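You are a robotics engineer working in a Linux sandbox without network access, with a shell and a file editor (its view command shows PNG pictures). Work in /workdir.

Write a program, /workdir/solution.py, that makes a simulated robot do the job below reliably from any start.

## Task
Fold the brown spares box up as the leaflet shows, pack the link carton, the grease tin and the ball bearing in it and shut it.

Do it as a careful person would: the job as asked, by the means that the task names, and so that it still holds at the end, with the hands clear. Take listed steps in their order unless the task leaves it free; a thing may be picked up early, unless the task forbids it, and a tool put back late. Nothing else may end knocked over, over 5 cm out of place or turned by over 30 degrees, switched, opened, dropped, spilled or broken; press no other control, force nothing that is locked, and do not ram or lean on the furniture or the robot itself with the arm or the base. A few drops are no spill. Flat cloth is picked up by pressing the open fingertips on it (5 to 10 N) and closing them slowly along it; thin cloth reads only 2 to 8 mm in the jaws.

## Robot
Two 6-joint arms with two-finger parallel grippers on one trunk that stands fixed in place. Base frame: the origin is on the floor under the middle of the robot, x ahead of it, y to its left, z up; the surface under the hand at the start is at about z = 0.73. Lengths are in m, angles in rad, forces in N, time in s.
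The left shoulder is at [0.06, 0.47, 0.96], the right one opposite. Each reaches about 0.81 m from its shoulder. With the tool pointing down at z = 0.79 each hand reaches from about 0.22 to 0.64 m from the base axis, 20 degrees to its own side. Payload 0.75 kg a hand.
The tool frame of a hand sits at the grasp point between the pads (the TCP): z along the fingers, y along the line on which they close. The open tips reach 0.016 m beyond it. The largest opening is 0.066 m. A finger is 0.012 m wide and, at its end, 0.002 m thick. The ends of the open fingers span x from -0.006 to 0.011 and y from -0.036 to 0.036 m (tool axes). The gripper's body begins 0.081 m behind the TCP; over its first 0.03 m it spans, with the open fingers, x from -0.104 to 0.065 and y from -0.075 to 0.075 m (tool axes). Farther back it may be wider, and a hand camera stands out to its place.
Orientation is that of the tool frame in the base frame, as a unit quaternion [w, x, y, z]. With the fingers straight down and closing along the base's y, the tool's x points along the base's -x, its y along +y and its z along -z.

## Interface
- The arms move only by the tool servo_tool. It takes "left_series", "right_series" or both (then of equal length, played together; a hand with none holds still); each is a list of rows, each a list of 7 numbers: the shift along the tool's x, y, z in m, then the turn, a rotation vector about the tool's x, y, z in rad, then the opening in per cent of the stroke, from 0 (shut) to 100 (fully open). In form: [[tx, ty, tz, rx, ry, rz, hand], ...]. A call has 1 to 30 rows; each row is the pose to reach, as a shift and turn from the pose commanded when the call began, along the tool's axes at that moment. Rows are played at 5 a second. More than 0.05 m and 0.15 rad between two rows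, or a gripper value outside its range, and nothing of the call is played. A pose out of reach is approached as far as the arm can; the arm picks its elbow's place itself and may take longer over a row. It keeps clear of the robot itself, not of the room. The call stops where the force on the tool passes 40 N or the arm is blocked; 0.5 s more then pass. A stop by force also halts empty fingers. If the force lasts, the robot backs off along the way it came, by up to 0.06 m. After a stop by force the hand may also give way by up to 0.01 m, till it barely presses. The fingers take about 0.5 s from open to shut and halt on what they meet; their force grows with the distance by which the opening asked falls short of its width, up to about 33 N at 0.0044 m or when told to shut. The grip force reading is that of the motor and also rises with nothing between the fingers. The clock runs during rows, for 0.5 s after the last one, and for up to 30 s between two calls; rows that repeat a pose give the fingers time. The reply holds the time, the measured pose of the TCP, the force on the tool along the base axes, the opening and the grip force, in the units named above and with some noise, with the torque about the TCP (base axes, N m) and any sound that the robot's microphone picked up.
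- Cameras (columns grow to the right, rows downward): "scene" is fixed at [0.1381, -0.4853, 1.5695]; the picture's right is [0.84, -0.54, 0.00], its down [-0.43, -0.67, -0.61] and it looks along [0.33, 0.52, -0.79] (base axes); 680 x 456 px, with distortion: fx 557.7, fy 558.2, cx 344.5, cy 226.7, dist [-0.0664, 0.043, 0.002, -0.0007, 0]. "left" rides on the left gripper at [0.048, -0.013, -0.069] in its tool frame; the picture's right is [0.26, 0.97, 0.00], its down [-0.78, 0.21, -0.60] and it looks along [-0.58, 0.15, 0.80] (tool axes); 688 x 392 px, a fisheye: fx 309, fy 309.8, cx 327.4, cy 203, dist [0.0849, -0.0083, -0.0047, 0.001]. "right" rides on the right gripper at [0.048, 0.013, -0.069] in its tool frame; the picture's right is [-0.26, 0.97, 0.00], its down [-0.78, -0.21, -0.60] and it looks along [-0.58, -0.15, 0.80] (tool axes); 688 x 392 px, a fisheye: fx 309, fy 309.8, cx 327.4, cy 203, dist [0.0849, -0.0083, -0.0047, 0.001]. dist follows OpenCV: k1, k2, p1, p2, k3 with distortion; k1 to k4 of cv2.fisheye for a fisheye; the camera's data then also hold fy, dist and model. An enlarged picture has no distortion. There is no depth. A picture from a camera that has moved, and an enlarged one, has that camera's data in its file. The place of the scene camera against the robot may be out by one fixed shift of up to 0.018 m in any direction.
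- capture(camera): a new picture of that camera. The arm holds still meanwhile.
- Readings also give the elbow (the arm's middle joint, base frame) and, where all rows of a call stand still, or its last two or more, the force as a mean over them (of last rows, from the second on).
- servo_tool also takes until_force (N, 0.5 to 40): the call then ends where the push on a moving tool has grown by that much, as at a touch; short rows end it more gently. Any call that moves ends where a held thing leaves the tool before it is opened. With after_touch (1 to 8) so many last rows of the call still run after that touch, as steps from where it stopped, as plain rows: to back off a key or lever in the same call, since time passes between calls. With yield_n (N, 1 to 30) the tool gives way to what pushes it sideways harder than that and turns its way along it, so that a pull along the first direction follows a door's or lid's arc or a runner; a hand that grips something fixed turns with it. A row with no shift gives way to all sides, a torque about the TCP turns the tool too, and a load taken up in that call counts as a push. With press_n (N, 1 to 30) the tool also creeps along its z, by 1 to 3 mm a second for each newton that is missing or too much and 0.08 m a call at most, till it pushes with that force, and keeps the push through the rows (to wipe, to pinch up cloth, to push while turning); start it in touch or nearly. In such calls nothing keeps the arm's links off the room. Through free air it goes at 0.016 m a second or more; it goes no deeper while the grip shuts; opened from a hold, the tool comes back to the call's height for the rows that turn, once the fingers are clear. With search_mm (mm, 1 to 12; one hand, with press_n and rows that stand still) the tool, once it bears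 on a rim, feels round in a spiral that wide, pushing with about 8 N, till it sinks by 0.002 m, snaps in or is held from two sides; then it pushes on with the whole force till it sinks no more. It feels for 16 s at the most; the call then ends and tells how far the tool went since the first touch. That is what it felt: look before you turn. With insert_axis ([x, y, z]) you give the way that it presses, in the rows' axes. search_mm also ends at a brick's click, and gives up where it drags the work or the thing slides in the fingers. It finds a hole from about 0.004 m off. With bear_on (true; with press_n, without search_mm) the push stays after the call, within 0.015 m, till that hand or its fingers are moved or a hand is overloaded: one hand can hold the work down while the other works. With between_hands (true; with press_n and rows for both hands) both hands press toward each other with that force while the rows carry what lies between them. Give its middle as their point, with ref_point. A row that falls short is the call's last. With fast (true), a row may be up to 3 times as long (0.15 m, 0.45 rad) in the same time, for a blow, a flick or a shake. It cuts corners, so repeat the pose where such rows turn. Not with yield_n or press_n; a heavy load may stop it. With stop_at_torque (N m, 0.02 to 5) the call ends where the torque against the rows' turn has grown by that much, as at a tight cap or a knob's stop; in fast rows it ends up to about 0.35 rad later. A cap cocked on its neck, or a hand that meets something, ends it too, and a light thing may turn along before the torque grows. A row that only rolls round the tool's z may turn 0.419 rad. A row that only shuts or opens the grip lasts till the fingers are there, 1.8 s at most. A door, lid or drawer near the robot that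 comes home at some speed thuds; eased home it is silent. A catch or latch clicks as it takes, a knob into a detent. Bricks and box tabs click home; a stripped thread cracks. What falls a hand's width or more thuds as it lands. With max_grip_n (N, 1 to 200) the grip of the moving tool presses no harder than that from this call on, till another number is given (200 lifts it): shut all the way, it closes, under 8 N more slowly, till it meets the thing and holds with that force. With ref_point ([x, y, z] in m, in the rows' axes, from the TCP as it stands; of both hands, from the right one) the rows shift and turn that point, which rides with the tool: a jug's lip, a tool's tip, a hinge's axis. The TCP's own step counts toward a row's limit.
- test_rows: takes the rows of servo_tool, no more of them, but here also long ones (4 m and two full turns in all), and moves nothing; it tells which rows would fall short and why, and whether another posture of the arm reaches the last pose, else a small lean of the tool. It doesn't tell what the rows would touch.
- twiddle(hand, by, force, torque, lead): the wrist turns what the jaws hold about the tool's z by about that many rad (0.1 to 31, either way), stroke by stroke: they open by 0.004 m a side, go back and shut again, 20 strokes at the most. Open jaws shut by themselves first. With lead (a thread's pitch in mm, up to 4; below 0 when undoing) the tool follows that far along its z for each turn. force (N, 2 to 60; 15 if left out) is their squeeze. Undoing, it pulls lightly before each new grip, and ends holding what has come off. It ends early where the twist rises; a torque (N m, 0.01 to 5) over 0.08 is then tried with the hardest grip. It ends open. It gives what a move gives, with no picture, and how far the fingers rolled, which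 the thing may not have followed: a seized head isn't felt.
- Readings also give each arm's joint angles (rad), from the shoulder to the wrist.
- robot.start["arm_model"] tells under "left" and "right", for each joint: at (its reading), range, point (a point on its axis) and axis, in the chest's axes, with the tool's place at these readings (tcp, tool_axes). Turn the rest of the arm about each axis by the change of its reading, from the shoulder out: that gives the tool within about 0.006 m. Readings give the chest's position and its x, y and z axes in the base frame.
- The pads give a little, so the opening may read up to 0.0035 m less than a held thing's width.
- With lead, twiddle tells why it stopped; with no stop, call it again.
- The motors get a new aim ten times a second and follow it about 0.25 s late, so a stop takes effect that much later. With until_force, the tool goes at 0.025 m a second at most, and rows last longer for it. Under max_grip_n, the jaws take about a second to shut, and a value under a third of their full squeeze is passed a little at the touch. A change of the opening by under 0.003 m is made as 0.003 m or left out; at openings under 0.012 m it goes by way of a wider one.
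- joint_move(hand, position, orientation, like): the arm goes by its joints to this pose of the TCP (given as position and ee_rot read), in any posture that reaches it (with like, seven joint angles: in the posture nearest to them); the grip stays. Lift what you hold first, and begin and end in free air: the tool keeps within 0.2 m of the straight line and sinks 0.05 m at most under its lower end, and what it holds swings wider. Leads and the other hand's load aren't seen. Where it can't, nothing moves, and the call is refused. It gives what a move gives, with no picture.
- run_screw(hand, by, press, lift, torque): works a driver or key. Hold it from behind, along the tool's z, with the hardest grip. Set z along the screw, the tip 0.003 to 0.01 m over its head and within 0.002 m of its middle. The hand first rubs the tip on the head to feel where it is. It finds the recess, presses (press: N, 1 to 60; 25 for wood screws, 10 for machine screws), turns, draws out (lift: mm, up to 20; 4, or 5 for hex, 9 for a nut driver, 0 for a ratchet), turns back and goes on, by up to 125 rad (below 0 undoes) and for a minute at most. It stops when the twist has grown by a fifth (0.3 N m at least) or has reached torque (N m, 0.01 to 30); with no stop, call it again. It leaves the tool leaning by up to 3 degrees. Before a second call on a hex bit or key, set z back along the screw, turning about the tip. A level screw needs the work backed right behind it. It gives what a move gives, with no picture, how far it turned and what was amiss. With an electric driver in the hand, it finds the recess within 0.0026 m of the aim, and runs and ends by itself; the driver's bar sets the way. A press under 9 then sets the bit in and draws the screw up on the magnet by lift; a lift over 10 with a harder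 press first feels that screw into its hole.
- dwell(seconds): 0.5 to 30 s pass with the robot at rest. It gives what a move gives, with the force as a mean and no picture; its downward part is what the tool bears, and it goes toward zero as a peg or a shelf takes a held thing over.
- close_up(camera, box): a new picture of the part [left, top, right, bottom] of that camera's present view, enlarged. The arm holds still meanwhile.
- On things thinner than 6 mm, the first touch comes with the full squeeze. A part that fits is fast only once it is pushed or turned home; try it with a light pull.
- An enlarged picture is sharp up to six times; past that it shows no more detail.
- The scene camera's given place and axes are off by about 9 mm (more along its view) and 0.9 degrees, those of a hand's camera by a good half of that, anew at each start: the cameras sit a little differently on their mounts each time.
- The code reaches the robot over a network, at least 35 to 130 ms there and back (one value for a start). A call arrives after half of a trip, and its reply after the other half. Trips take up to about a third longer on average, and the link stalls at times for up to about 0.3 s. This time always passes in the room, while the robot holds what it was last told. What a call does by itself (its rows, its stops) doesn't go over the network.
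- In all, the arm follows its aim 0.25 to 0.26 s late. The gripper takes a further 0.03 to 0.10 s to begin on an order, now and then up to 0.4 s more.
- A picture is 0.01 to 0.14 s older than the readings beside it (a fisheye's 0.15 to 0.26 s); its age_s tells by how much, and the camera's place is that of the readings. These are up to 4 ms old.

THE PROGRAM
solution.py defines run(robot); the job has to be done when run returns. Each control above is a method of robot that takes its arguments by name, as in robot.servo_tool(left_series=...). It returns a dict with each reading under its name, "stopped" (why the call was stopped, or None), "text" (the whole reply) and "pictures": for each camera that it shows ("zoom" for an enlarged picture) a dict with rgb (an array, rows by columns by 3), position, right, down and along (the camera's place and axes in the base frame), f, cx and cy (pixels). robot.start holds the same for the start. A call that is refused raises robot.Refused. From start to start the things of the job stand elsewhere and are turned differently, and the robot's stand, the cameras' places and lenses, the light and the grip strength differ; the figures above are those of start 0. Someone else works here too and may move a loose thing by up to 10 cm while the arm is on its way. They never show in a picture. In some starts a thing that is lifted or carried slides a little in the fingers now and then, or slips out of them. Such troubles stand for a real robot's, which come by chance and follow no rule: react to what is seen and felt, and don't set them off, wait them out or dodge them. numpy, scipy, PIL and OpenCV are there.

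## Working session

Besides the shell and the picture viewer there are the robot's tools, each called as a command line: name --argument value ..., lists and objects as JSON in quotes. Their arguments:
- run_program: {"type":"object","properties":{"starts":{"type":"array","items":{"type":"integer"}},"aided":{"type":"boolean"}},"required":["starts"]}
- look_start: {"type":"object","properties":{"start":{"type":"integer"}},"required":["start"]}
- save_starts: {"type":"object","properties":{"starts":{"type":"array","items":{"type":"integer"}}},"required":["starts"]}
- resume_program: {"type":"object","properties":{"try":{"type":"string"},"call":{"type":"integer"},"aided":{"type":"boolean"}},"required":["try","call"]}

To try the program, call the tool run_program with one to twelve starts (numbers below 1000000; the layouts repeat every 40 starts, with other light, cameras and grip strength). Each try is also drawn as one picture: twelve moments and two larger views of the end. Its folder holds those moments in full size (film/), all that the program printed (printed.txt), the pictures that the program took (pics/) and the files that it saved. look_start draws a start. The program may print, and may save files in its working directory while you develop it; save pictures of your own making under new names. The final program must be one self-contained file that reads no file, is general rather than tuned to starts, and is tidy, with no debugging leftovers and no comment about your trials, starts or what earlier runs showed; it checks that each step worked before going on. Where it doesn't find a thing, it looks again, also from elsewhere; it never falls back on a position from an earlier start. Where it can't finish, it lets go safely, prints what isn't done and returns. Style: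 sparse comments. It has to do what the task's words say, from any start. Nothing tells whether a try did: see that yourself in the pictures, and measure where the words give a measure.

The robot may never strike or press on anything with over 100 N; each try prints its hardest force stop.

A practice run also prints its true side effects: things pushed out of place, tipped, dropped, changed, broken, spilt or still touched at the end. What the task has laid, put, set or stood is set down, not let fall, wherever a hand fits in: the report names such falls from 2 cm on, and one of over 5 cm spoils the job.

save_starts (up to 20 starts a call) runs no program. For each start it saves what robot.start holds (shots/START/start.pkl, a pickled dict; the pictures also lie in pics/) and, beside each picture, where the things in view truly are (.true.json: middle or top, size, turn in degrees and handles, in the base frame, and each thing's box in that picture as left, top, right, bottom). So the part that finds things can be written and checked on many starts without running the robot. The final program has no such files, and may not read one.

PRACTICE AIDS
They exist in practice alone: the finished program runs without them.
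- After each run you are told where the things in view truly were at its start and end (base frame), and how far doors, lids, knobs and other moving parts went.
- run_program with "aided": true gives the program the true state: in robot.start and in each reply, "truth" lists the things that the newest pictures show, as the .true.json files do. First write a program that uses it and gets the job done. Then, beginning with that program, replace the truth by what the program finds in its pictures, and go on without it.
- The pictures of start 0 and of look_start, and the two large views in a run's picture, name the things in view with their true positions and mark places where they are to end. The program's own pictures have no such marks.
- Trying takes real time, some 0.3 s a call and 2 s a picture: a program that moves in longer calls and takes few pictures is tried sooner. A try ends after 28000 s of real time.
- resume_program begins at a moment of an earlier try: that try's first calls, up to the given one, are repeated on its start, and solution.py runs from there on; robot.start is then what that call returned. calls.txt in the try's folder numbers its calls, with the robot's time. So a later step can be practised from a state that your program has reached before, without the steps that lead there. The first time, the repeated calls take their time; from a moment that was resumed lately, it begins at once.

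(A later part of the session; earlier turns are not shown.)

```bash
cd /workdir && ls && wc -l dev/*.py && cat mk.sh && cat dev/core.py dev/model.py
```

```text
__pycache__
an.py
cm.py
dev
fit_finger.py
fit_outline.py
kt.py
mk.sh
mont.py
pics
runs
shots
solution.py
start0
t1.py
t2.py
  122 dev/calib.py
  112 dev/core.py
   20 dev/e1.py
   18 dev/e10.py
   17 dev/e11.py
   23 dev/e12.py
   23 dev/e13.py
   24 dev/e14.py
   22 dev/e15.py
   10 dev/e16.py
    4 dev/e17.py
   18 dev/e2.py
   24 dev/e3.py
   35 dev/e4.py
    7 dev/e5.py
   19 dev/e6.py
   22 dev/e7.py
   15 dev/e8.py
   12 dev/e9.py
   84 dev/job.py
   42 dev/kin.py
   72 dev/lab.py
   72 dev/model.py
  130 dev/moves.py
  144 dev/rig.py
  102 dev/rig0.py
   63 dev/rig1.py
  128 dev/rig2.py
  196 dev/vision.py
 1580 total
#!/bin/sh
cd /workdir; (for f in "$@"; do cat dev/$f.py; echo; echo; done) > solution.py; python3 -m py_compile solution.py && echo built
import numpy as np
import cv2
from scipy.spatial.transform import Rotation as Rot

UP = np.array([0.0, 0.0, 1.0])
TIP = 0.016


def unit(v):
    v = np.asarray(v, float)
    return v / np.linalg.norm(v)


def frame(R=None, p=(0, 0, 0)):
    T = np.eye(4)
    if R is not None:
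        T[:3, :3] = R
    T[:3, 3] = p
    return T


def rot(axis, deg):
    return Rot.from_rotvec(unit(axis) * np.radians(deg)).as_matrix()


def inv(T):
    return frame(T[:3, :3].T, -T[:3, :3].T @ T[:3, 3])


def apply(T, pts):
    return np.asarray(pts, float) @ T[:3, :3].T + T[:3, 3]


def rotvec(R):
    return Rot.from_matrix(R).as_rotvec()


def axes(z, y):
    """Tool axes with the fingers along z, closing as nearly as possible along y."""
    z = unit(z)
    y = unit(np.asarray(y, float) - z * np.dot(y, z))
    return np.column_stack([np.cross(y, z), y, z])


def blend(A, B, s):
    R = A[:3, :3] @ Rot.from_rotvec(s * rotvec(A[:3, :3].T @ B[:3, :3])).as_matrix()
    return frame(R, (1 - s) * A[:3, 3] + s * B[:3, 3])


def planar(x, y, yaw, z=0.73):
    return frame(rot(UP, yaw), (x, y, z))


def read_pose(reply, hand):
    w, x, y, z = reply[hand + '_ee_rot']
    return frame(Rot.from_quat([x, y, z, w]).as_matrix(), reply[hand + '_position'])


class Camera:
    def __init__(self, pic):
        self.rgb = pic['rgb']
        R = np.column_stack([pic['right'], pic['down'], pic['along']]).astype(float)
        self.T = frame(Rot.from_matrix(R).as_matrix(), pic['position'])
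        self.f = np.array([pic['f'], pic.get('fy', pic['f'])], float)
        self.c = np.array([pic['cx'], pic['cy']], float)
        self.model = pic.get('model')
        self.dist = np.array(pic.get('dist', []), float)

    def pixels(self, P):
        """Pixels of points given in the camera's axes."""
        P = np.asarray(P, float)
        x, y, z = P[..., 0], P[..., 1], P[..., 2]
        k = self.dist
        if self.model == 'fisheye':
            r = np.maximum(np.hypot(x, y), 1e-9)
            t = np.minimum(np.arctan2(r, z), 1.55)
            s = t * (1 + t**2 * (k[0] + t**2 * (k[1] + t**2 * (k[2] + t**2 * k[3])))) / r
            u, v = x * s, y * s
        else:
            z = np.maximum(z, 1e-3)
            u, v = x / z, y / z
            if len(k):
                r2 = np.minimum(u * u + v * v, 2.0)
                s = 1 + r2 * (k[0] + r2 * (k[1] + r2 * k[4]))
                u, v = (u * s + 2 * k[2] * u * v + k[3] * (r2 + 2 * u * u),
                        v * s + k[2] * (r2 + 2 * v * v) + 2 * k[3] * u * v)
        return np.stack([u, v], -1) * self.f + self.c

    def project(self, P):
        return self.pixels(apply(inv(self.T), P))

    def rays(self, px):
        """Unit rays in the base frame through these pixels."""
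        px = np.asarray(px, float).reshape(-1, 2)
        n = (px - self.c) / self.f
        if self.model == 'fisheye':
            k = self.dist
            r = np.maximum(np.linalg.norm(n, axis=1), 1e-9)
            t = r.copy()
            for _ in range(12):
                t = r / (1 + t**2 * (k[0] + t**2 * (k[1] + t**2 * (k[2] + t**2 * k[3]))))
            d = np.column_stack([n * (np.sin(t) / r)[:, None], np.cos(t)])
        else:
            if len(self.dist):
                n = cv2.undistortPoints(n[:, None], np.eye(3), self.dist)[:, 0]
            d = np.column_stack([n, np.ones(len(n))])
            d /= np.linalg.norm(d, axis=1)[:, None]
        return d @ self.T[:3, :3].T

    def on_plane(self, px, z):
        d = self.rays(px)
        return self.T[:3, 3] + d * ((z - self.T[2, 3]) / np.minimum(d[:, 2], -1e-6))[:, None]
TABLE = 0.73
CARD = 3.0


def card_panels():
    """Panels of the blank in mm: parent, hinge point, hinge axis, outline, and which of its edges are cut."""
    P = {
        'base': (None, (0, 0), (1, 0), [(-81.5, -86.6), (81.5, -86.6), (81.5, 86.6), (-81.5, 86.6)], []),
        'front': ('base', (0, -86.6), (-1, 0), [(-82, -136.6), (82, -136.6), (82, -86.6), (-82, -86.6)], [1, 3]),
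        'top': ('front', (0, -136.6), (-1, 0), [(-78.5, -143.3), (78.5, -143.3), (78.5, -136.6), (-78.5, -136.6)], []),
        'inner': ('top', (0, -143.3), (-1, 0),
                  [(-75.7, -190), (-62, -190), (-60, -192.9), (-29, -192.9), (-27, -190), (27, -190), (29, -192.9),
                   (60, -192.9), (62, -190), (75.7, -190), (78.3, -143.3), (-78.3, -143.3)], [2, 4, 6, 9, 11]),
        'back': ('base', (0, 86.6), (1, 0), [(-81.5, 86.6), (81.5, 86.6), (81.5, 136.7), (-81.5, 136.7)], [1, 3]),
        'lid': ('back', (0, 136.7), (1, 0), [(-77, 136.7), (77, 136.7), (77, 300), (-77, 300)], []),
        'flap': ('lid', (0, 300), (1, 0), [(-71.5, 300), (71.5, 300), (60.3, 340), (-60.3, 340)], [1, 2, 3]),
    }
    half = {
        'side': ('base', (81.5, 0), (0, -1), [(81.5, -83.2), (131.6, -83.2), (131.6, 83.2), (81.5, 83.2)], [1]),
        'fear': ('side', (0, -83.2), (-1, 0), [(83.5, -141.8), (119.5, -141.8), (129.6, -121), (129.6, -83.2), (83.5, -83.2)], [0, 1, 2]),
        'bear': ('side', (0, 83.2), (1, 0), [(84.5, 83.2), (129.5, 83.2), (129.5, 120.7), (119.5, 141.1), (84.5, 141.1)], [1, 2, 3]),
        'wing': ('lid', (77, 0), (0, -1), [(77, 142.6), (89.9, 147.5), (101.7, 159.6), (109.9, 172.2), (118.6, 189.4),
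                                           (118.6, 276), (77, 292.3)], [0, 1, 2, 3, 4, 5]),
    }
    for name, (parent, at, axis, outline, cut) in half.items():
        for s in '+-':
            k = 1 if s == '+' else -1
            P[name + s] = (parent + s if parent in half else parent, (k * at[0], at[1]), (axis[0], k * axis[1]),
                           [(k * x, y) for x, y in outline], cut)
    return P


PANELS = card_panels()
SLOTS = [[(k * 26.3, -81.2), (k * 63, -81.2), (k * 63, -76.4), (k * 26.3, -76.4)] for k in (1, -1)]


def panel_frames(angles):
    """For each panel, the transform from its place in the flat blank to the box frame (m)."""
    F = {}
    for name, (parent, at, axis, _, _) in PANELS.items():
        if parent is None:
            F[name] = np.eye(4)
            continue
        a = angles.get(name, 0.0)
        if a:
            p = np.array([*at, CARD / 2]) / 1000
            R = rot([*axis, 0], a)
            F[name] = F[parent] @ frame(R, p - R @ p)
        else:
            F[name] = F[parent]
    return F


def on_panel(name, x, y, angles, z=CARD / 2):
    return apply(panel_frames(angles)[name], np.array([x, y, z]) / 1000)


def edge_samples(spacing=6.0):
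    """Points along the cut edges: panel name, place and outward normal in the flat blank."""
    out = []
    loops = [(n, p[3], p[4], 1) for n, p in PANELS.items()] + [('base', s, [0, 1, 2, 3], -1) for s in SLOTS]
    for name, outline, cut, sense in loops:
        V = np.array(outline, float)
        area = np.sum(V[:, 0] * np.roll(V[:, 1], -1) - V[:, 1] * np.roll(V[:, 0], -1))
        for i in cut:
            a, b = V[i], V[(i + 1) % len(V)]
            length = np.linalg.norm(b - a)
            n = np.array([b[1] - a[1], a[0] - b[0]]) / length * np.sign(area) * sense
            m = max(1, int(round(length / spacing)))
            out += [(name, a + (b - a) * (k + 0.5) / m, n, sense < 0) for k in range(m)]
    return (np.array([o[0] for o in out]), np.array([o[1] for o in out]), np.array([o[2] for o in out]),
            np.array([o[3] for o in out]))
```

```bash
cd /workdir && cat dev/rig.py dev/moves.py dev/job.py
```

```text
HANDS = ('left', 'right')
STROKE = 0.066
DOWN = np.array([0.0, 0.0, -1.0])
STIFFNESS = np.array([68.0, 240.0, 220.0, 60.0, 130.0, 30.0])
PLAY = np.array([0.005, 0.010, 0.006, 0.004, 0.004, 0.005])


class Trouble(Exception):
    pass


class Arm:
    """Turns true poses of a hand into the poses that its readings and orders use, and back."""

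    def __init__(self, start, hand):
        self.hand = hand
        self.chain = Chain(start, hand)
        self.offset, self.lean, self.trim = np.zeros((3, 6))
        self.play, self.lags = PLAY, []
        self.mount = MOUNT[hand]
        self.read(start)
        self.resume(start)
        self.grip = self.gap

    def read(self, reply):
        h = self.hand
        self.q = self.chain.solve(read_pose(reply, h), np.array(reply[h + '_joint angles'])[self.chain.used])[0]
        self.gap = reply[h + '_finger_gap']
        self.force = np.array(reply[h + '_force'])

    def resume(self, reply):
        self.cmd, self.q_cmd, self.goal, self.push = read_pose(reply, self.hand), self.q, self.pose(), np.zeros(3)

    def pose(self):
        return self.chain.forward(self.q + self.offset)[0]

    def orders(self, rows):
        """For rows of true pose, opening and push: what to ask of the soft joints, with a lead for their friction."""
        out, lean = [], self.lean
        q = last = self.q + self.offset
        for T, gap, push in rows:
            q, miss = self.chain.solve(T, q)
            if miss > 0.004:
                raise Trouble(f'the {self.hand} hand cannot reach {T[:3, 3].round(3)}')
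            want = q + self.chain.jacobian(q)[1][:3].T @ push / STIFFNESS
            lean, last = np.clip(lean + (want - last) / 0.002, -1, 1), want
            q_cmd = want - self.offset + self.trim + self.play * lean
            out.append(dict(cmd=self.chain.forward(q_cmd)[0], q_cmd=q_cmd, lean=lean, goal=T, grip=gap, push=push))
        return out

    def learn(self):
        """After a move in free air: fits each joint's sag and friction to the lags seen so far."""
        self.lags.append((self.lean, self.q_cmd - self.q, self.q))
        lean, lag, _ = np.array(self.lags).transpose(1, 2, 0)
        weight = (np.abs(lean) > 0.95) * np.maximum(0.85 ** np.arange(len(self.lags))[::-1], 0.25)
        fits = [np.linalg.solve((A * w) @ A.T + np.diag([0.5, 1.0]), (A * w) @ e + [0, p])
                for A, w, e, p in zip(np.stack([np.ones_like(lean), lean], 1), weight, lag, PLAY)]
        self.trim, self.play = np.array(fits).T


class Rig:
    def __init__(self, robot):
        self.robot = robot
        self.arms = {h: Arm(robot.start, h) for h in HANDS}
        self.scene = Camera(robot.start['pictures']['scene'])
        self.scene_pose = self.scene.T
        self.reply = robot.start

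    def take(self, reply):
        self.reply = reply
        for arm in self.arms.values():
            arm.read(reply)

    def anchor(self, hand):
        """Gives the present order once more in absolute terms, so that later shifts count from a known pose."""
        arm = self.arms[hand]
        x, y, z, w = Rot.from_matrix(arm.cmd[:3, :3]).as_quat().tolist()
        self.take(self.robot.joint_move(hand=hand, position=arm.cmd[:3, 3].tolist(), orientation=[w, x, y, z],
                                        like=self.reply[hand + '_joint angles']))

    def play(self, paths, step=0.025, turn=0.1, hold=0, free=False, **options):
        """Moves the hands through equally long lists of (true pose, opening in m, push in N)."""
        rows = {h: [(self.arms[h].goal, self.arms[h].grip, self.arms[h].push)] for h in paths}
        for goals in zip(*paths.values()):
            legs = {h: (rows[h][-1], (T, rows[h][-1][1] if gap is None else gap, np.zeros(3) if push is None else np.array(push, float)))
                    for h, (T, gap, push) in zip(paths, goals)}
            n = max(max(np.linalg.norm(A[:3, 3] - B[:3, 3]) / step, np.linalg.norm(rotvec(A[:3, :3].T @ B[:3, :3])) / turn, 0.1)
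                    + np.linalg.norm(f - e) / 6 for (A, _, e), (B, _, f) in legs.values())
            n = int(np.ceil(n - 0.02))
            for h, ((A, a, e), (B, b, f)) in legs.items():
                rows[h] += [(blend(A, B, s), a + (b - a) * s, e + (f - e) * s) for s in np.arange(1, n + 1) / n]
        orders = {h: self.arms[h].orders(rows[h][1:]) for h in paths}
        orders = {h: o + o[-1:] * hold for h, o in orders.items()}
        for first in range(0, len(orders[h]), 30):
            series = {}
            for h in paths:
                steps = [(inv(self.arms[h].cmd) @ o['cmd'], o['grip']) for o in orders[h][first:first + 30]]
                series[h + '_series'] = [[*D[:3, 3].tolist(), *rotvec(D[:3, :3]).tolist(), float(np.clip(100 * gap / STROKE, 0, 100))]
                                         for D, gap in steps]
            reply = self.robot.servo_tool(**series, **options)
            for h in paths:
                vars(self.arms[h]).update(orders[h][first:first + 30][-1])
            self.take(reply)
            if reply['stopped']:
                for h in paths:
                    self.arms[h].resume(reply)
                raise Trouble(reply['stopped'])
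        if free:
            for h in paths:
                self.arms[h].learn()

    def move(self, hand, *goals, gap=None, push=None, **options):
        self.play({hand: [g if isinstance(g, tuple) else (g, gap, push) for g in goals]}, **options)

    def settle(self, hand, T, gap=None, tolerance=0.0015, tries=2, **options):
        """Goes to a pose in free air and takes out what the arm lags."""
        arm = self.arms[hand]
        self.move(hand, T, gap=gap, free=True, **options)
        for _ in range(tries):
            if np.linalg.norm(T[:3, 3] - arm.pose()[:3, 3]) < tolerance:
                break
            arm.trim = arm.trim + 0.6 * (arm.chain.solve(T, arm.q)[0] - arm.q - arm.offset)
            self.move(hand, T)

    def hand_picture(self, hand):
        cam = Camera(self.robot.capture(camera=hand)['pictures'][hand])
        arm = self.arms[hand]
        cam.T = arm.pose() @ arm.mount
        return cam

    def scene_picture(self, centre=None, width=None):
        """The scene camera's picture, or the part of it that shows this width round a point."""
        if centre is None:
            cam = Camera(self.robot.capture(camera='scene')['pictures']['scene'])
        else:
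            rows, cols = self.scene.rgb.shape[:2]
            u, v = self.scene.pixels(apply(inv(self.scene_pose), centre))
            w = min(width * self.scene.f[0] / np.linalg.norm(self.scene_pose[:3, 3] - centre), cols) / 2
            h = w * rows / cols
            u, v = np.clip(u, w, cols - w), np.clip(v, h, rows - h)
            box = [int(u - w), int(v - h), int(u + w), int(v + h)]
            cam = Camera(self.robot.close_up(camera='scene', box=box)['pictures']['zoom'])
        cam.T = self.scene_pose
        return cam
AX, AY = np.array([1.0, 0.0, 0.0]), np.array([0.0, 1.0, 0.0])
WRIST, REACH = 0.216, 0.565
ACROSS = {'left': AX, 'right': -AX}


def stance(close, tilt=0.0, lean=0.0):
    """Tool axes that close along close, with the hand tilted to its camera's side and then leant toward close."""
    R = axes(DOWN, close)
    return rot(np.cross(UP, close), lean) @ rot(np.cross(UP, R[:, 0]), tilt) @ R


def fingertip(R, k, gap):
    """From the TCP to the middle of finger k's end (0: between the fingers), at the height of its lower corner."""
    return R @ [0.0033, k * gap / 2, TIP] - UP * 0.00485 * abs(R[2, 0])


class Hands(Rig):
    """Moves that are given in mm in the box's frame."""

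    def at(self, p, R, k=0, gap=0.0):
        return self.box @ frame(R, np.asarray(p, float) / 1000 - fingertip(R, k, gap))

    def tip(self, hand, k=0):
        T = inv(self.box) @ self.arms[hand].pose()
        return (T[:3, 3] + fingertip(T[:3, :3], k, self.arms[hand].gap)) * 1000

    def force(self, f):
        return self.box[:3, :3] @ np.asarray(f, float)

    def travel(self, hand, T, gap=None, height=0.11):
        """Up, across and down to a pose."""
        start = self.arms[hand].goal
        z = max(TABLE + height, T[2, 3])
        up, over = (frame(A[:3, :3], [*A[:2, 3], max(z, A[2, 3])]) for A in (start, T))
        self.move(hand, (up, None, None), (over, gap, None), (T, gap, None), step=0.03, free=True)

    def park(self, *hands):
        for hand in hands:
            self.travel(hand, PARK[hand], STROKE, 0.16)

    def press(self, hand, T, force, gap=None):
        """Sets the fingertips down where T expects the surface, and bears on it."""
        arm = self.arms[hand]
        self.travel(hand, frame(p=UP * 0.025) @ T, gap)
        self.settle(hand, frame(p=UP * 0.007) @ T)
        self.move(hand, frame(p=DOWN * 0.002) @ T, step=0.005, hold=1)
        C = frame(T[:3, :3], arm.pose()[:3, 3])
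        if force:
            self.move(hand, C, push=DOWN * force, hold=1)
        return C

    def lift_off(self, hand, by=0.02):
        arm = self.arms[hand]
        C = frame(arm.goal[:3, :3], arm.pose()[:3, 3])
        self.move(hand, C, frame(p=UP * by) @ C, step=0.012)

    def drag(self, hand, goal, spot=(0, 30), tilt=20):
        """Slides the box to a pose under two fingertips."""
        self.hold(hand, spot, stance(ACROSS[hand], tilt), 10, STROKE)
        self.slide(goal)
        self.lift_off(hand)

    def slide(self, goal):
        hand, force, held = self.holder
        way = goal[:3, 3] - self.box[:3, 3]
        self.move(hand, goal @ inv(held), push=DOWN * 10 + 4.5 * way / max(np.linalg.norm(way), 0.01), step=0.012, turn=0.04, hold=1)
        self.move(hand, goal @ inv(held), push=DOWN * force, hold=1)
        self.follow()

    def follow(self):
        hand, _, held = self.holder
        B = self.arms[hand].pose() @ held
        self.box = planar(*B[:2, 3], yaw_of(B))

    def pry(self, hand, close, hinge, out, length, tilt=0, turn=42):
        """Raises a flat panel: one finger bears on the card behind the crease, the other squeezes the edge, and the hand rolls."""
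        arm, out = self.arms[hand], np.asarray(out, float)
        k = -int(np.sign(np.dot(close, out)))
        span = min(length + 15, 66) / 1000
        spot = np.r_[hinge, CARD] + (length - span * 1000) * out
        load = DOWN * 18 - self.force(out * 3)

        def pose(lean, gap, shift=(0, 0, 0)):
            return self.at(spot + shift, stance(close, tilt, k * lean), k, gap)

        self.press(hand, pose(-4.5, span, 6 * out + 2 * UP), 0, span)
        self.move(hand, pose(-4.5, span, 2 * UP), push=-self.force(out * 2), step=0.004, hold=1)
        for angle in (17, turn):
            self.move(hand, pose(-2, span), gap=span, push=load, hold=1)
            self.move(hand, pose(-2, span - 0.002), gap=0, push=load, hold=4, max_grip_n=11)
            spot, held = self.tip(hand, k), arm.gap
            self.move(hand, *[pose(a, held - 0.001 * length * (a / 140) ** 2) for a in (angle / 2, angle)], gap=0, push=load, turn=0.08, hold=1)
            spot, span, held = self.tip(hand, k), STROKE, arm.gap * 1000 > length - 8 and self.reply[hand + '_grip_force'] > 3
            self.move(hand, pose(angle, STROKE), gap=STROKE, push=DOWN * 5, hold=1, max_grip_n=200)
            if angle == turn or not held:
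                break
        self.move(hand, pose(angle, STROKE) @ frame(p=[0, 0, -0.03]), step=0.012)
        return held and angle == turn

    def stick(self, hand, p, least=0):
        """A stance for this point: the hand is tilted toward its own shoulder as far as its reach asks."""
        d = apply(inv(self.box), self.arms[hand].chain.shoulder) - np.asarray(p, float) / 1000
        for tilt in range(least, 50, 2):
            R = stance([d[1], -d[0], 0], tilt)
            if np.linalg.norm(d + R[:, 2] * WRIST) < REACH:
                break
        return R

    def against(self, name, angles, spot, R, k=0, gap=0.0, level=False):
        """The pose in which finger k (0: both) just touches the outside of a panel, its tip level with a spot of it."""
        F = panel_frames(angles)[name]
        T = frame(R, apply(F, np.r_[spot, 0] / 1000) - R @ [0.0033, k * gap / 2, TIP])
        V = np.array([finger_hull(gap, side) for side in ([k] if k else [-1, 1])])
        s = np.linspace(0, 1, 40)[:, None, None, None]
        P = apply(inv(F) @ T, (V[:, :4] * (1 - s) + V[:, 4:8] * s).reshape(-1, 3))
        outline = np.array(PANELS[name][3], np.float32)
        depth = max(p[2] for p in P if cv2.pointPolygonTest(outline, (p[0] * 1000, p[1] * 1000), False) >= 0)
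        way = F[:3, 2] * [1, 1, not level]
        return self.box @ frame(p=-depth * way / (way @ way)) @ T

    def hold(self, hand, spot, R, force=20, gap=0.0):
        self.press(hand, self.at([*spot, CARD], R), force, gap)
        self.holder = (hand, force, inv(self.arms[hand].pose()) @ self.box)

    def work(self, hand, rows, **options):
        """Moves one hand through rows of (pose, opening, push) while the holding hand bears against the push."""
        other, force, _ = self.holder
        stay = self.arms[other].goal
        self.play({hand: rows, other: [(stay, None, DOWN * force - (0 if f is None else f * [0.7, 0.7, 0])) for _, _, f in rows]}, **options)
        self.follow()
CREASE = 0.0016


class Job(Hands):
    def fold_side(self, s, top=134):
        """Over-bends a side that already stands off the table. CREASE is a crease's torque per degree of the bend."""
        name = 'side+' if s > 0 else 'side-'
        self.hold('right', (-18 * s, -50), stance(-AX, 42), gap=STROKE)
        R = stance(AX, 22, 8 * s)
        now = self.angles[name]

        def row(a):
            c, z = np.cos(np.radians(a)), np.sin(np.radians(a))
            inward = np.array([-s * z, 0, c])
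            if a <= 90:
                p = np.array([s * (81.5 + 50 * c), 20, 1.5 + 50 * z]) - 1.5 * inward + 10 * unit(R[:, 2] * [1, 0, 1])
            else:
                p = np.array([s * (81.5 + 40 * c), 20, 1.5 + 40 * z]) - 1.5 * inward
            load = min(CREASE * a, 0.0034 * (a - now)) / 0.045
            return self.at(p, R, s, STROKE), STROKE, self.force(inward * max(load, 0))

        start = frame(p=self.force([s * 0.014, 0, 0])) @ row(now)[0]
        self.travel('left', start, STROKE)
        self.work('left', [row(a) for a in np.linspace(now, 110, 7)], step=0.01)
        self.work('left', [row(a) for a in (122, top)], step=0.008, hold=1)
        self.peek('top', 'left', s)
        self.work('left', [row(a) for a in (110, 90, 65)] + [(row(50)[0], STROKE, None)], step=0.014)

    def fold_ear(self, hand, name, tilt, top=138):
        s, end = (1 if name[-1] == '+' else -1), (1 if name[0] == 'b' else -1)
        R = self.stick(hand, (s * 135, end * 115, 28) if s > 0 else (-55, end * 55, 38), tilt)

        def row(a, load=True):
            angles = {**self.angles, name: a}
            push = self.force(panel_frames(angles)[name][:3, 2] * max(a, 0) / 90) if load else None
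            return self.against(name, angles, (s * 112, end * 122), R, level=True), 0.0, push

        now = self.angles.get(name, 0)
        out = panel_frames(self.angles)[name][:3, 2] * [-1, -1, 0]
        self.travel(hand, frame(p=self.force(out * 0.013)) @ row(now)[0], 0.0)
        self.work(hand, [row(a) for a in np.linspace(now, top, 9)], step=0.012, hold=1)
        self.peek('top', hand)
        self.work(hand, [row(a, False) for a in (115, 90, 65, 50)], step=0.016)

    def crease_inner(self, x=-22, tilt=25):
        """Bends the inner wall's two stiff creases while the front wall is held flat."""
        def row(bend, lean, gap, load):
            angles = dict(top=0.43 * bend, inner=0.57 * bend)
            T = self.against('inner', angles, (x, -179), stance(AY, tilt, -lean), -1, gap)
            return T, gap, self.force(panel_frames(angles)['inner'][:3, 2] * load)

        self.hold('left', (10, -108), stance(AX, 42), 25)
        edge = on_panel('inner', 0, -190, self.angles, 0) * 1000
        R = stance(AY, tilt, -32)
        self.travel('right', self.at([x, edge[1] - 9, 12], R, -1, STROKE), STROKE)
        self.settle('right', self.at([x, edge[1] - 7, 2], R, -1, STROKE))
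        under = self.at([x, edge[1] + 0.6 * edge[2], 2], R, -1, STROKE), STROKE, None
        path = [(30, 36, 0.06, 2), (45, 42, 0.045, 3), (60, 46, 0.03, 4), (80, 48, 0.018, 5), (100, 48, 0.015, 6), (120, 48, 0.015, 7), (135, 48, 0.015, 8)]
        self.work('right', [under] + [row(*p) for p in path], step=0.008, hold=2)
        self.peek('top', 'right', -1, 0.3, (0, -100, 30))
        self.work('right', [row(bend, 48, gap, 0) for bend, gap in ((110, 0.015), (80, 0.018), (55, 0.03))], step=0.012)

    def roll_in(self, x=-35, tilt=25):
        """One finger raises the front and curls the inner wall over the ears, the other comes up behind; then they squeeze."""
        def row(front, bend, lean, spare, load):
            angles = dict(front=front, top=bend / 2 - (180 - bend) / 25, inner=bend / 2 + (180 - bend) / 25)
            F, R = panel_frames(angles), stance(AY, tilt, -lean)
            p = on_panel('inner', x, -182, angles, 0)
            gap = (p[2] - 0.024) / max(R[2, 1], 0.01)
            if front > 60:
                gap = (on_panel('front', 0, -100, angles, 0) - p) @ F['front'][:3, 2] / -(R[:, 1] @ F['front'][:3, 2]) + spare / 1000
            gap = np.clip(gap, 0, STROKE)
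            return self.against('inner', angles, (x, -182), R, 1, gap), gap, self.force(load)

        self.hold('left', (8, 35), stance(AX, 35), 18)
        front, bend = self.angles['front'], self.angles['top'] + self.angles['inner']
        first = row(front, bend, 46, 0, (0, 0, 0))
        self.travel('right', frame(p=self.force([0, -0.012, 0])) @ first[0], first[1])
        path = [(25, bend + 8, 48, 0, (0, 1, 0)), (50, bend + 16, 48, 0, (0, 1.5, 0)), (66, 90, 48, 10, (0, 2, -2)), (76, 108, 42, 4, (0, 2, -4)),
                (83, 128, 24, 1, (0, 2, -5)), (88, 150, 8, 0, (0, 2, -3)), (90, 168, 2, 0, (0, 2, 0)), (90, 180, 1, -2, (0, 2, 0))]
        self.work('right', [first])
        for p in path:
            self.work('right', [row(*p)], step=0.008, hold=1)
            self.peek(str(p[:2]), 'right', 1, 0.3, (0, -80, 40))
```

```bash
cd /workdir && cat dev/lab.py dev/e17.py cm.py dev/kin.py
```

```text
import pickle, time, os
SHORT = lambda n: n.replace('brown spares box ', '').replace('left', 'L').replace('right', 'R').replace(' ', '')
np.set_printoptions(suppress=True, linewidth=200)

class Spy:
    """Development wrapper: counts calls and keeps the truth."""
    def __init__(self, robot):
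        self._r, self.start, self.n, self.truth, self.log, self.seen = robot, robot.start, 0, {}, [], []
        self.Refused = robot.Refused
        self._note(robot.start, 'start', {})
    def _note(self, r, name, kw):
        if r.get('truth'):
            self.seen = r['truth']
            for t in r['truth']: self.truth[t['name']] = t
        self.log.append((self.n, name, kw, {k: v for k, v in r.items() if k != 'pictures'}))
    def __getattr__(self, name):
        def call(**kw):
            r = getattr(self._r, name)(**kw); self.n += 1; self._note(r, name, kw)
            for line in r['text'].split('\n'):
                if 'sound' in line.lower() or 'heard' in line.lower(): print('  SOUND', self.n, line[:150])
            return r
        return call

class Lab(Job):
    def checkpoint(self, name):
        d = {k: v for k, v in self.__dict__.items() if k not in ('robot', 'reply', 'arms', 'scene')}
        d['_arms'] = {h: {k: (v.__dict__ if k in ('chain', 'lens') else v) for k, v in a.__dict__.items()} for h, a in self.arms.items()}
        d['_scene'], d['_n'], d['_truth'] = self.scene.__dict__, self.robot.n, self.robot.truth
        pickle.dump(d, open(f'ck_{name}.pkl', 'wb')); print('checkpoint', name, 'call', self.robot.n)
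    @classmethod
    def restore(cls, robot, path):
        d = pickle.load(open(path, 'rb')); g = cls.__new__(cls)
        def mk(c, dd):
            o = c.__new__(c); o.__dict__.update(dd); return o
        g.__dict__.update({k: v for k, v in d.items() if k[0] != '_'})
        g.robot, g.reply, g.scene = Spy(robot), robot.start, mk(Camera, d['_scene'])
        g.robot.n = d['_n']; g.robot.truth = {**d['_truth'], **g.robot.truth}
        g.arms = {h: mk(Arm, {k: mk(Chain, v) if k == 'chain' else mk(Camera, v) if k == 'lens' else v for k, v in a.items()}) for h, a in d['_arms'].items()}
        for a in g.arms.values(): a.lags = [l if len(l) == 3 else (*l, np.zeros(6)) for l in a.lags]
        if not hasattr(g, 'gauge'): g.gauge = g.box @ inv(g.true_box())
        return g
    def dump(self):
        pickle.dump(self.robot.log, open('log.pkl', 'wb'))
    def true_box(self):
        b = self.robot.truth['brown spares box']
        return getattr(self, 'gauge', np.eye(4)) @ planar(b['centre'][0], b['centre'][1], b['yaw'])
    def look(self, tag='', h=None, k=0, size=0.5, at=(0, 0, 30), keep=False):
        seen = []
        for c, w in ((at, size),):
            self.scene_picture(apply(self.box, np.array(c) / 1000), w); seen += self.robot.seen
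        b = inv(self.box) @ self.true_box(); B = self.robot.truth['brown spares box']
        now = {NAMES[t['name'][17:]]: t['now'] for t in seen if 'now' in t and t['name'][17:] in NAMES}
        self.angles = {**getattr(self, 'angles', {}), **now}
        print(tag, '' if h is None else f"tip {self.tip(h, k).round(1)} F {self.arms[h].force} gap {self.arms[h].gap * 1000:.0f}", '|',
              ' '.join(f'{n}={v:.0f}' for n, v in sorted(now.items()) if abs(v) > 1.5 and n[:4] not in self.mute), '?' * (14 - len(now)), '| off', (b[:2, 3] * 1000).round(0), round(yaw_of(b)),
              f"z{B['centre'][2] * 1000 - 731:.0f} tilt{B['tilt']}" if B['tilt'] or B['centre'][2] > 0.7325 else '')
        if not keep: self.box = self.true_box()
    trace = ''; mute = ()
    def tipzoom(self, h, k, w=60):
        a = self.arms[h]; u, v = a.lens.pixels(apply(inv(a.mount), [0.003, k * a.gap / 2, TIP]))
        self.robot.close_up(camera=h, box=[int(u - w), int(v - w * .6), int(u + w), int(v + w * .6)])
    def play(self, paths, **kw):
        try: super().play(paths, **kw)
        finally:
            for h in paths:
                if h[0] in self.trace and not kw.get('free'):
                    a = self.arms[h]; R = (inv(self.box) @ a.pose())[:3, :3]; e = np.degrees(rotvec(a.goal[:3, :3].T @ a.pose()[:3, :3]))
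                    f = lambda v: ','.join(f'{x:.1f}' for x in v)
                    print(f"   {self.robot.n}{h[0]} {f(self.tip(h, -1))} / {f(self.tip(h, 1))} g{a.gap * 1000:.1f}/{self.reply[h + '_grip_force']:.0f} F{','.join(f'{x:.0f}' for x in a.force)} d{','.join(f'{x:.0f}' for x in (a.pose() - a.goal)[:3, 3] * 1000)} r{f(e)}")
    def peek(self, *a, **k): self.look(*a, keep=True, **k)
NAMES = {'left side': 'side-', 'right side': 'side+', 'left front ear': 'fear-', 'right front ear': 'fear+', 'left back ear': 'bear-', 'right back ear': 'bear+',
         'front wall': 'front', 'wall top': 'top', 'inner wall': 'inner', 'back wall': 'back', 'lid': 'lid', 'lid flap': 'flap', 'left lid wing': 'wing-', 'right lid wing': 'wing+'}
def run(robot):
    g = Lab.restore(robot, '/workdir/runs/034_start12/ck_front.pkl'); g.mute = ('bear',)
    g.roll_in()
    g.checkpoint('rolled')
"""Offline clearance model of the two grippers (dev only)."""
import pickle, numpy as np
from scipy.spatial import ConvexHull, cKDTree
from solution import *
np.set_printoptions(suppress=True, linewidth=200, precision=2)
def cube(x, y, z): return np.array([(a, b, c) for a in x for b in y for c in z]) / 1000
def parts(h, gap):
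    k = -1 if h == 'left' else 1
    return dict(fa=finger_hull(gap, -1), fb=finger_hull(gap, 1), bar=cube((-30, 30), (-75, 75), (-80, -112)), motor=cube((-35, 35), (-35, 35), (-110, -225)),
                dummy=cube((-106, -30), (-24, 24), (-95, -145)), cam=cube((30, 66), (13 * k - 20, 13 * k + 20), (-62, -105)))
rng = np.random.default_rng(0)
def surf(V, n=900):
    H = ConvexHull(V); tri = V[H.simplices]; a = np.linalg.norm(np.cross(tri[:, 1] - tri[:, 0], tri[:, 2] - tri[:, 0]), axis=1)
    t = tri[rng.choice(len(tri), n, p=a / a.sum())]; w = rng.dirichlet([0.6] * 3, n)
    return np.vstack([(t * w[..., None]).sum(1), V])
def dist(A, B):
    d = cKDTree(surf(A)).query(surf(B))[0].min()
    e = ConvexHull(A).equations; inside = (surf(B) @ e[:, :3].T + e[:, 3]).max(1).min()
    return inside if inside < 0 else d
def clear(L, gl, Rr, gr):
    out = sorted((round(dist(apply(L, a), apply(Rr, b)) * 1000), n, m) for n, a in parts('left', gl).items() for m, b in parts('right', gr).items())
    return out[:2]
def card(h, T, gap, box, angles, skip=()):
    F = panel_frames(angles); out = []
    for name, p in PANELS.items():
        if name in skip: continue
        V = apply(box @ F[name], np.array([(x, y, z) for x, y in p[3] for z in (0, 3)]) / 1000)
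        out += [(round(dist(apply(T, a), V) * 1000), n, name) for n, a in parts(h, gap).items()]
    return sorted(out)[:4]
def low(h, T, gap): return sorted((round((apply(T, a)[:, 2].min() - TABLE) * 1000), n) for n, a in parts(h, gap).items() if n[0] != 'f')[:2]
st = pickle.load(open('shots/12/start.pkl', 'rb'))
C = {h: Chain(st, h) for h in HANDS}
Q0 = {h: C[h].solve(PARK[h], np.array(st[h + '_joint angles'])[C[h].used])[0] for h in HANDS}
def ik(h, T):
    q = Q0[h]
    for s in np.linspace(0, 1, 12): q, m = C[h].solve(blend(PARK[h], T, s), q)
    return q.round(2).tolist(), round(m, 4), round(np.linalg.norm(apply(T, [0, 0, -0.2]) - C[h].shoulder), 3)
def at(box, p, R, k=0, gap=0.0): return box @ frame(R, np.asarray(p, float) / 1000 - fingertip(R, k, gap))
class Dry(Job):
    """Plays ops without a robot and reports the least clearances."""
    def __init__(self, box, angles):
        class R_: start = st
        super().__init__(R_()); self.box, self.angles = box, dict(angles); self.worst = []
        for h, a in self.arms.items(): a.goal, a.grip, a.q = PARK[h], STROKE, Q0[h]
    def play(self, paths, **kw):
        for goals in zip(*paths.values()):
            for h, (T, gap, push) in zip(paths, goals):
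                a = self.arms[h]
                for s in (0.25, 0.5, 0.75, 1): a.q, miss = a.chain.solve(blend(a.goal, T, s), a.q)
                a.goal, a.grip = T, a.grip if gap is None else gap; a.gap = a.grip
                d = np.linalg.norm(apply(T, [0, 0, -0.2]) - a.chain.shoulder)
                self.worst += [('reach', -round(d, 3), h, round(miss, 3)), ('q5', round(abs(a.q[4]), 2), h), ('q6', -round(abs(a.q[5]), 2), h), ('low', *low(h, T, a.grip)[0], h)]
            L, R = self.arms['left'], self.arms['right']
            if np.linalg.norm(L.goal[:3, 3] - R.goal[:3, 3]) < 0.3: self.worst.append(('hands', *clear(L.goal, L.grip, R.goal, R.grip)[0], self.tip('right').round()))
    def peek(self, *a, **k): pass
    def report(self, tag):
        print(tag, [min((w for w in self.worst if w[0] == k), key=lambda w: w[1], default=None) for k in ('reach', 'q5', 'q6', 'low', 'hands')]); self.worst = []
        for h, a in self.arms.items(): a.goal, a.grip, a.q = PARK[h], STROKE, Q0[h]
np.set_printoptions(legacy='1.25')
class Chain:
    """One arm's six joints, from the robot's own description."""

    def __init__(self, start, hand):
        m = start['arm_model'][hand]
        self.used = [i for i, a in enumerate(m['axis']) if np.any(a)]
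        chest = frame(np.array(start['chest axes'], float).T, start['chest position'])
        self.at = np.array(m['at'])[self.used]
        self.range = np.array(m['range'])[self.used]
        self.point = apply(chest, np.array(m['point'])[self.used])
        self.axis = np.array([unit(chest[:3, :3] @ m['axis'][i]) for i in self.used])
        self.tool = chest @ frame(Rot.from_matrix(np.array(m['tool_axes']).T).as_matrix(), m['tcp'])
        self.shoulder = self.point[1]

    def forward(self, q):
        """Tool pose, and each joint's point and axis."""
        T = np.eye(4)
        points, dirs = np.zeros((2, 6, 3))
        for i in range(6):
            points[i], dirs[i] = T[:3, :3] @ self.point[i] + T[:3, 3], T[:3, :3] @ self.axis[i]
            R = cv2.Rodrigues(self.axis[i] * (q[i] - self.at[i]))[0]
            T = T @ frame(R, self.point[i] - R @ self.point[i])
        return T @ self.tool, points, dirs

    def jacobian(self, q):
        T, points, dirs = self.forward(q)
        return T, np.vstack([np.cross(dirs, T[:3, 3] - points).T, dirs.T])

    def solve(self, goal, q):
        """Joint angles near q for this pose, and what is missing (m, with 0.2 m a radian)."""
        q = np.array(q, float)
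        w = np.array([1, 1, 1, 0.2, 0.2, 0.2])
        for _ in range(40):
            T, J = self.jacobian(q)
            e = np.r_[goal[:3, 3] - T[:3, 3], cv2.Rodrigues(goal[:3, :3] @ T[:3, :3].T)[0][:, 0]] * w
            if np.linalg.norm(e) < 2e-4:
                break
            J = J * w[:, None]
            d = np.linalg.solve(J.T @ J + 1e-4 * np.eye(6), J.T @ e)
            q = np.clip(q + d * min(1, 0.3 / np.abs(d).max()), self.range[:, 0] + 0.03, self.range[:, 1] - 0.03)
            q[2] = max(q[2], 0.25)
        return q, np.linalg.norm(e)
```

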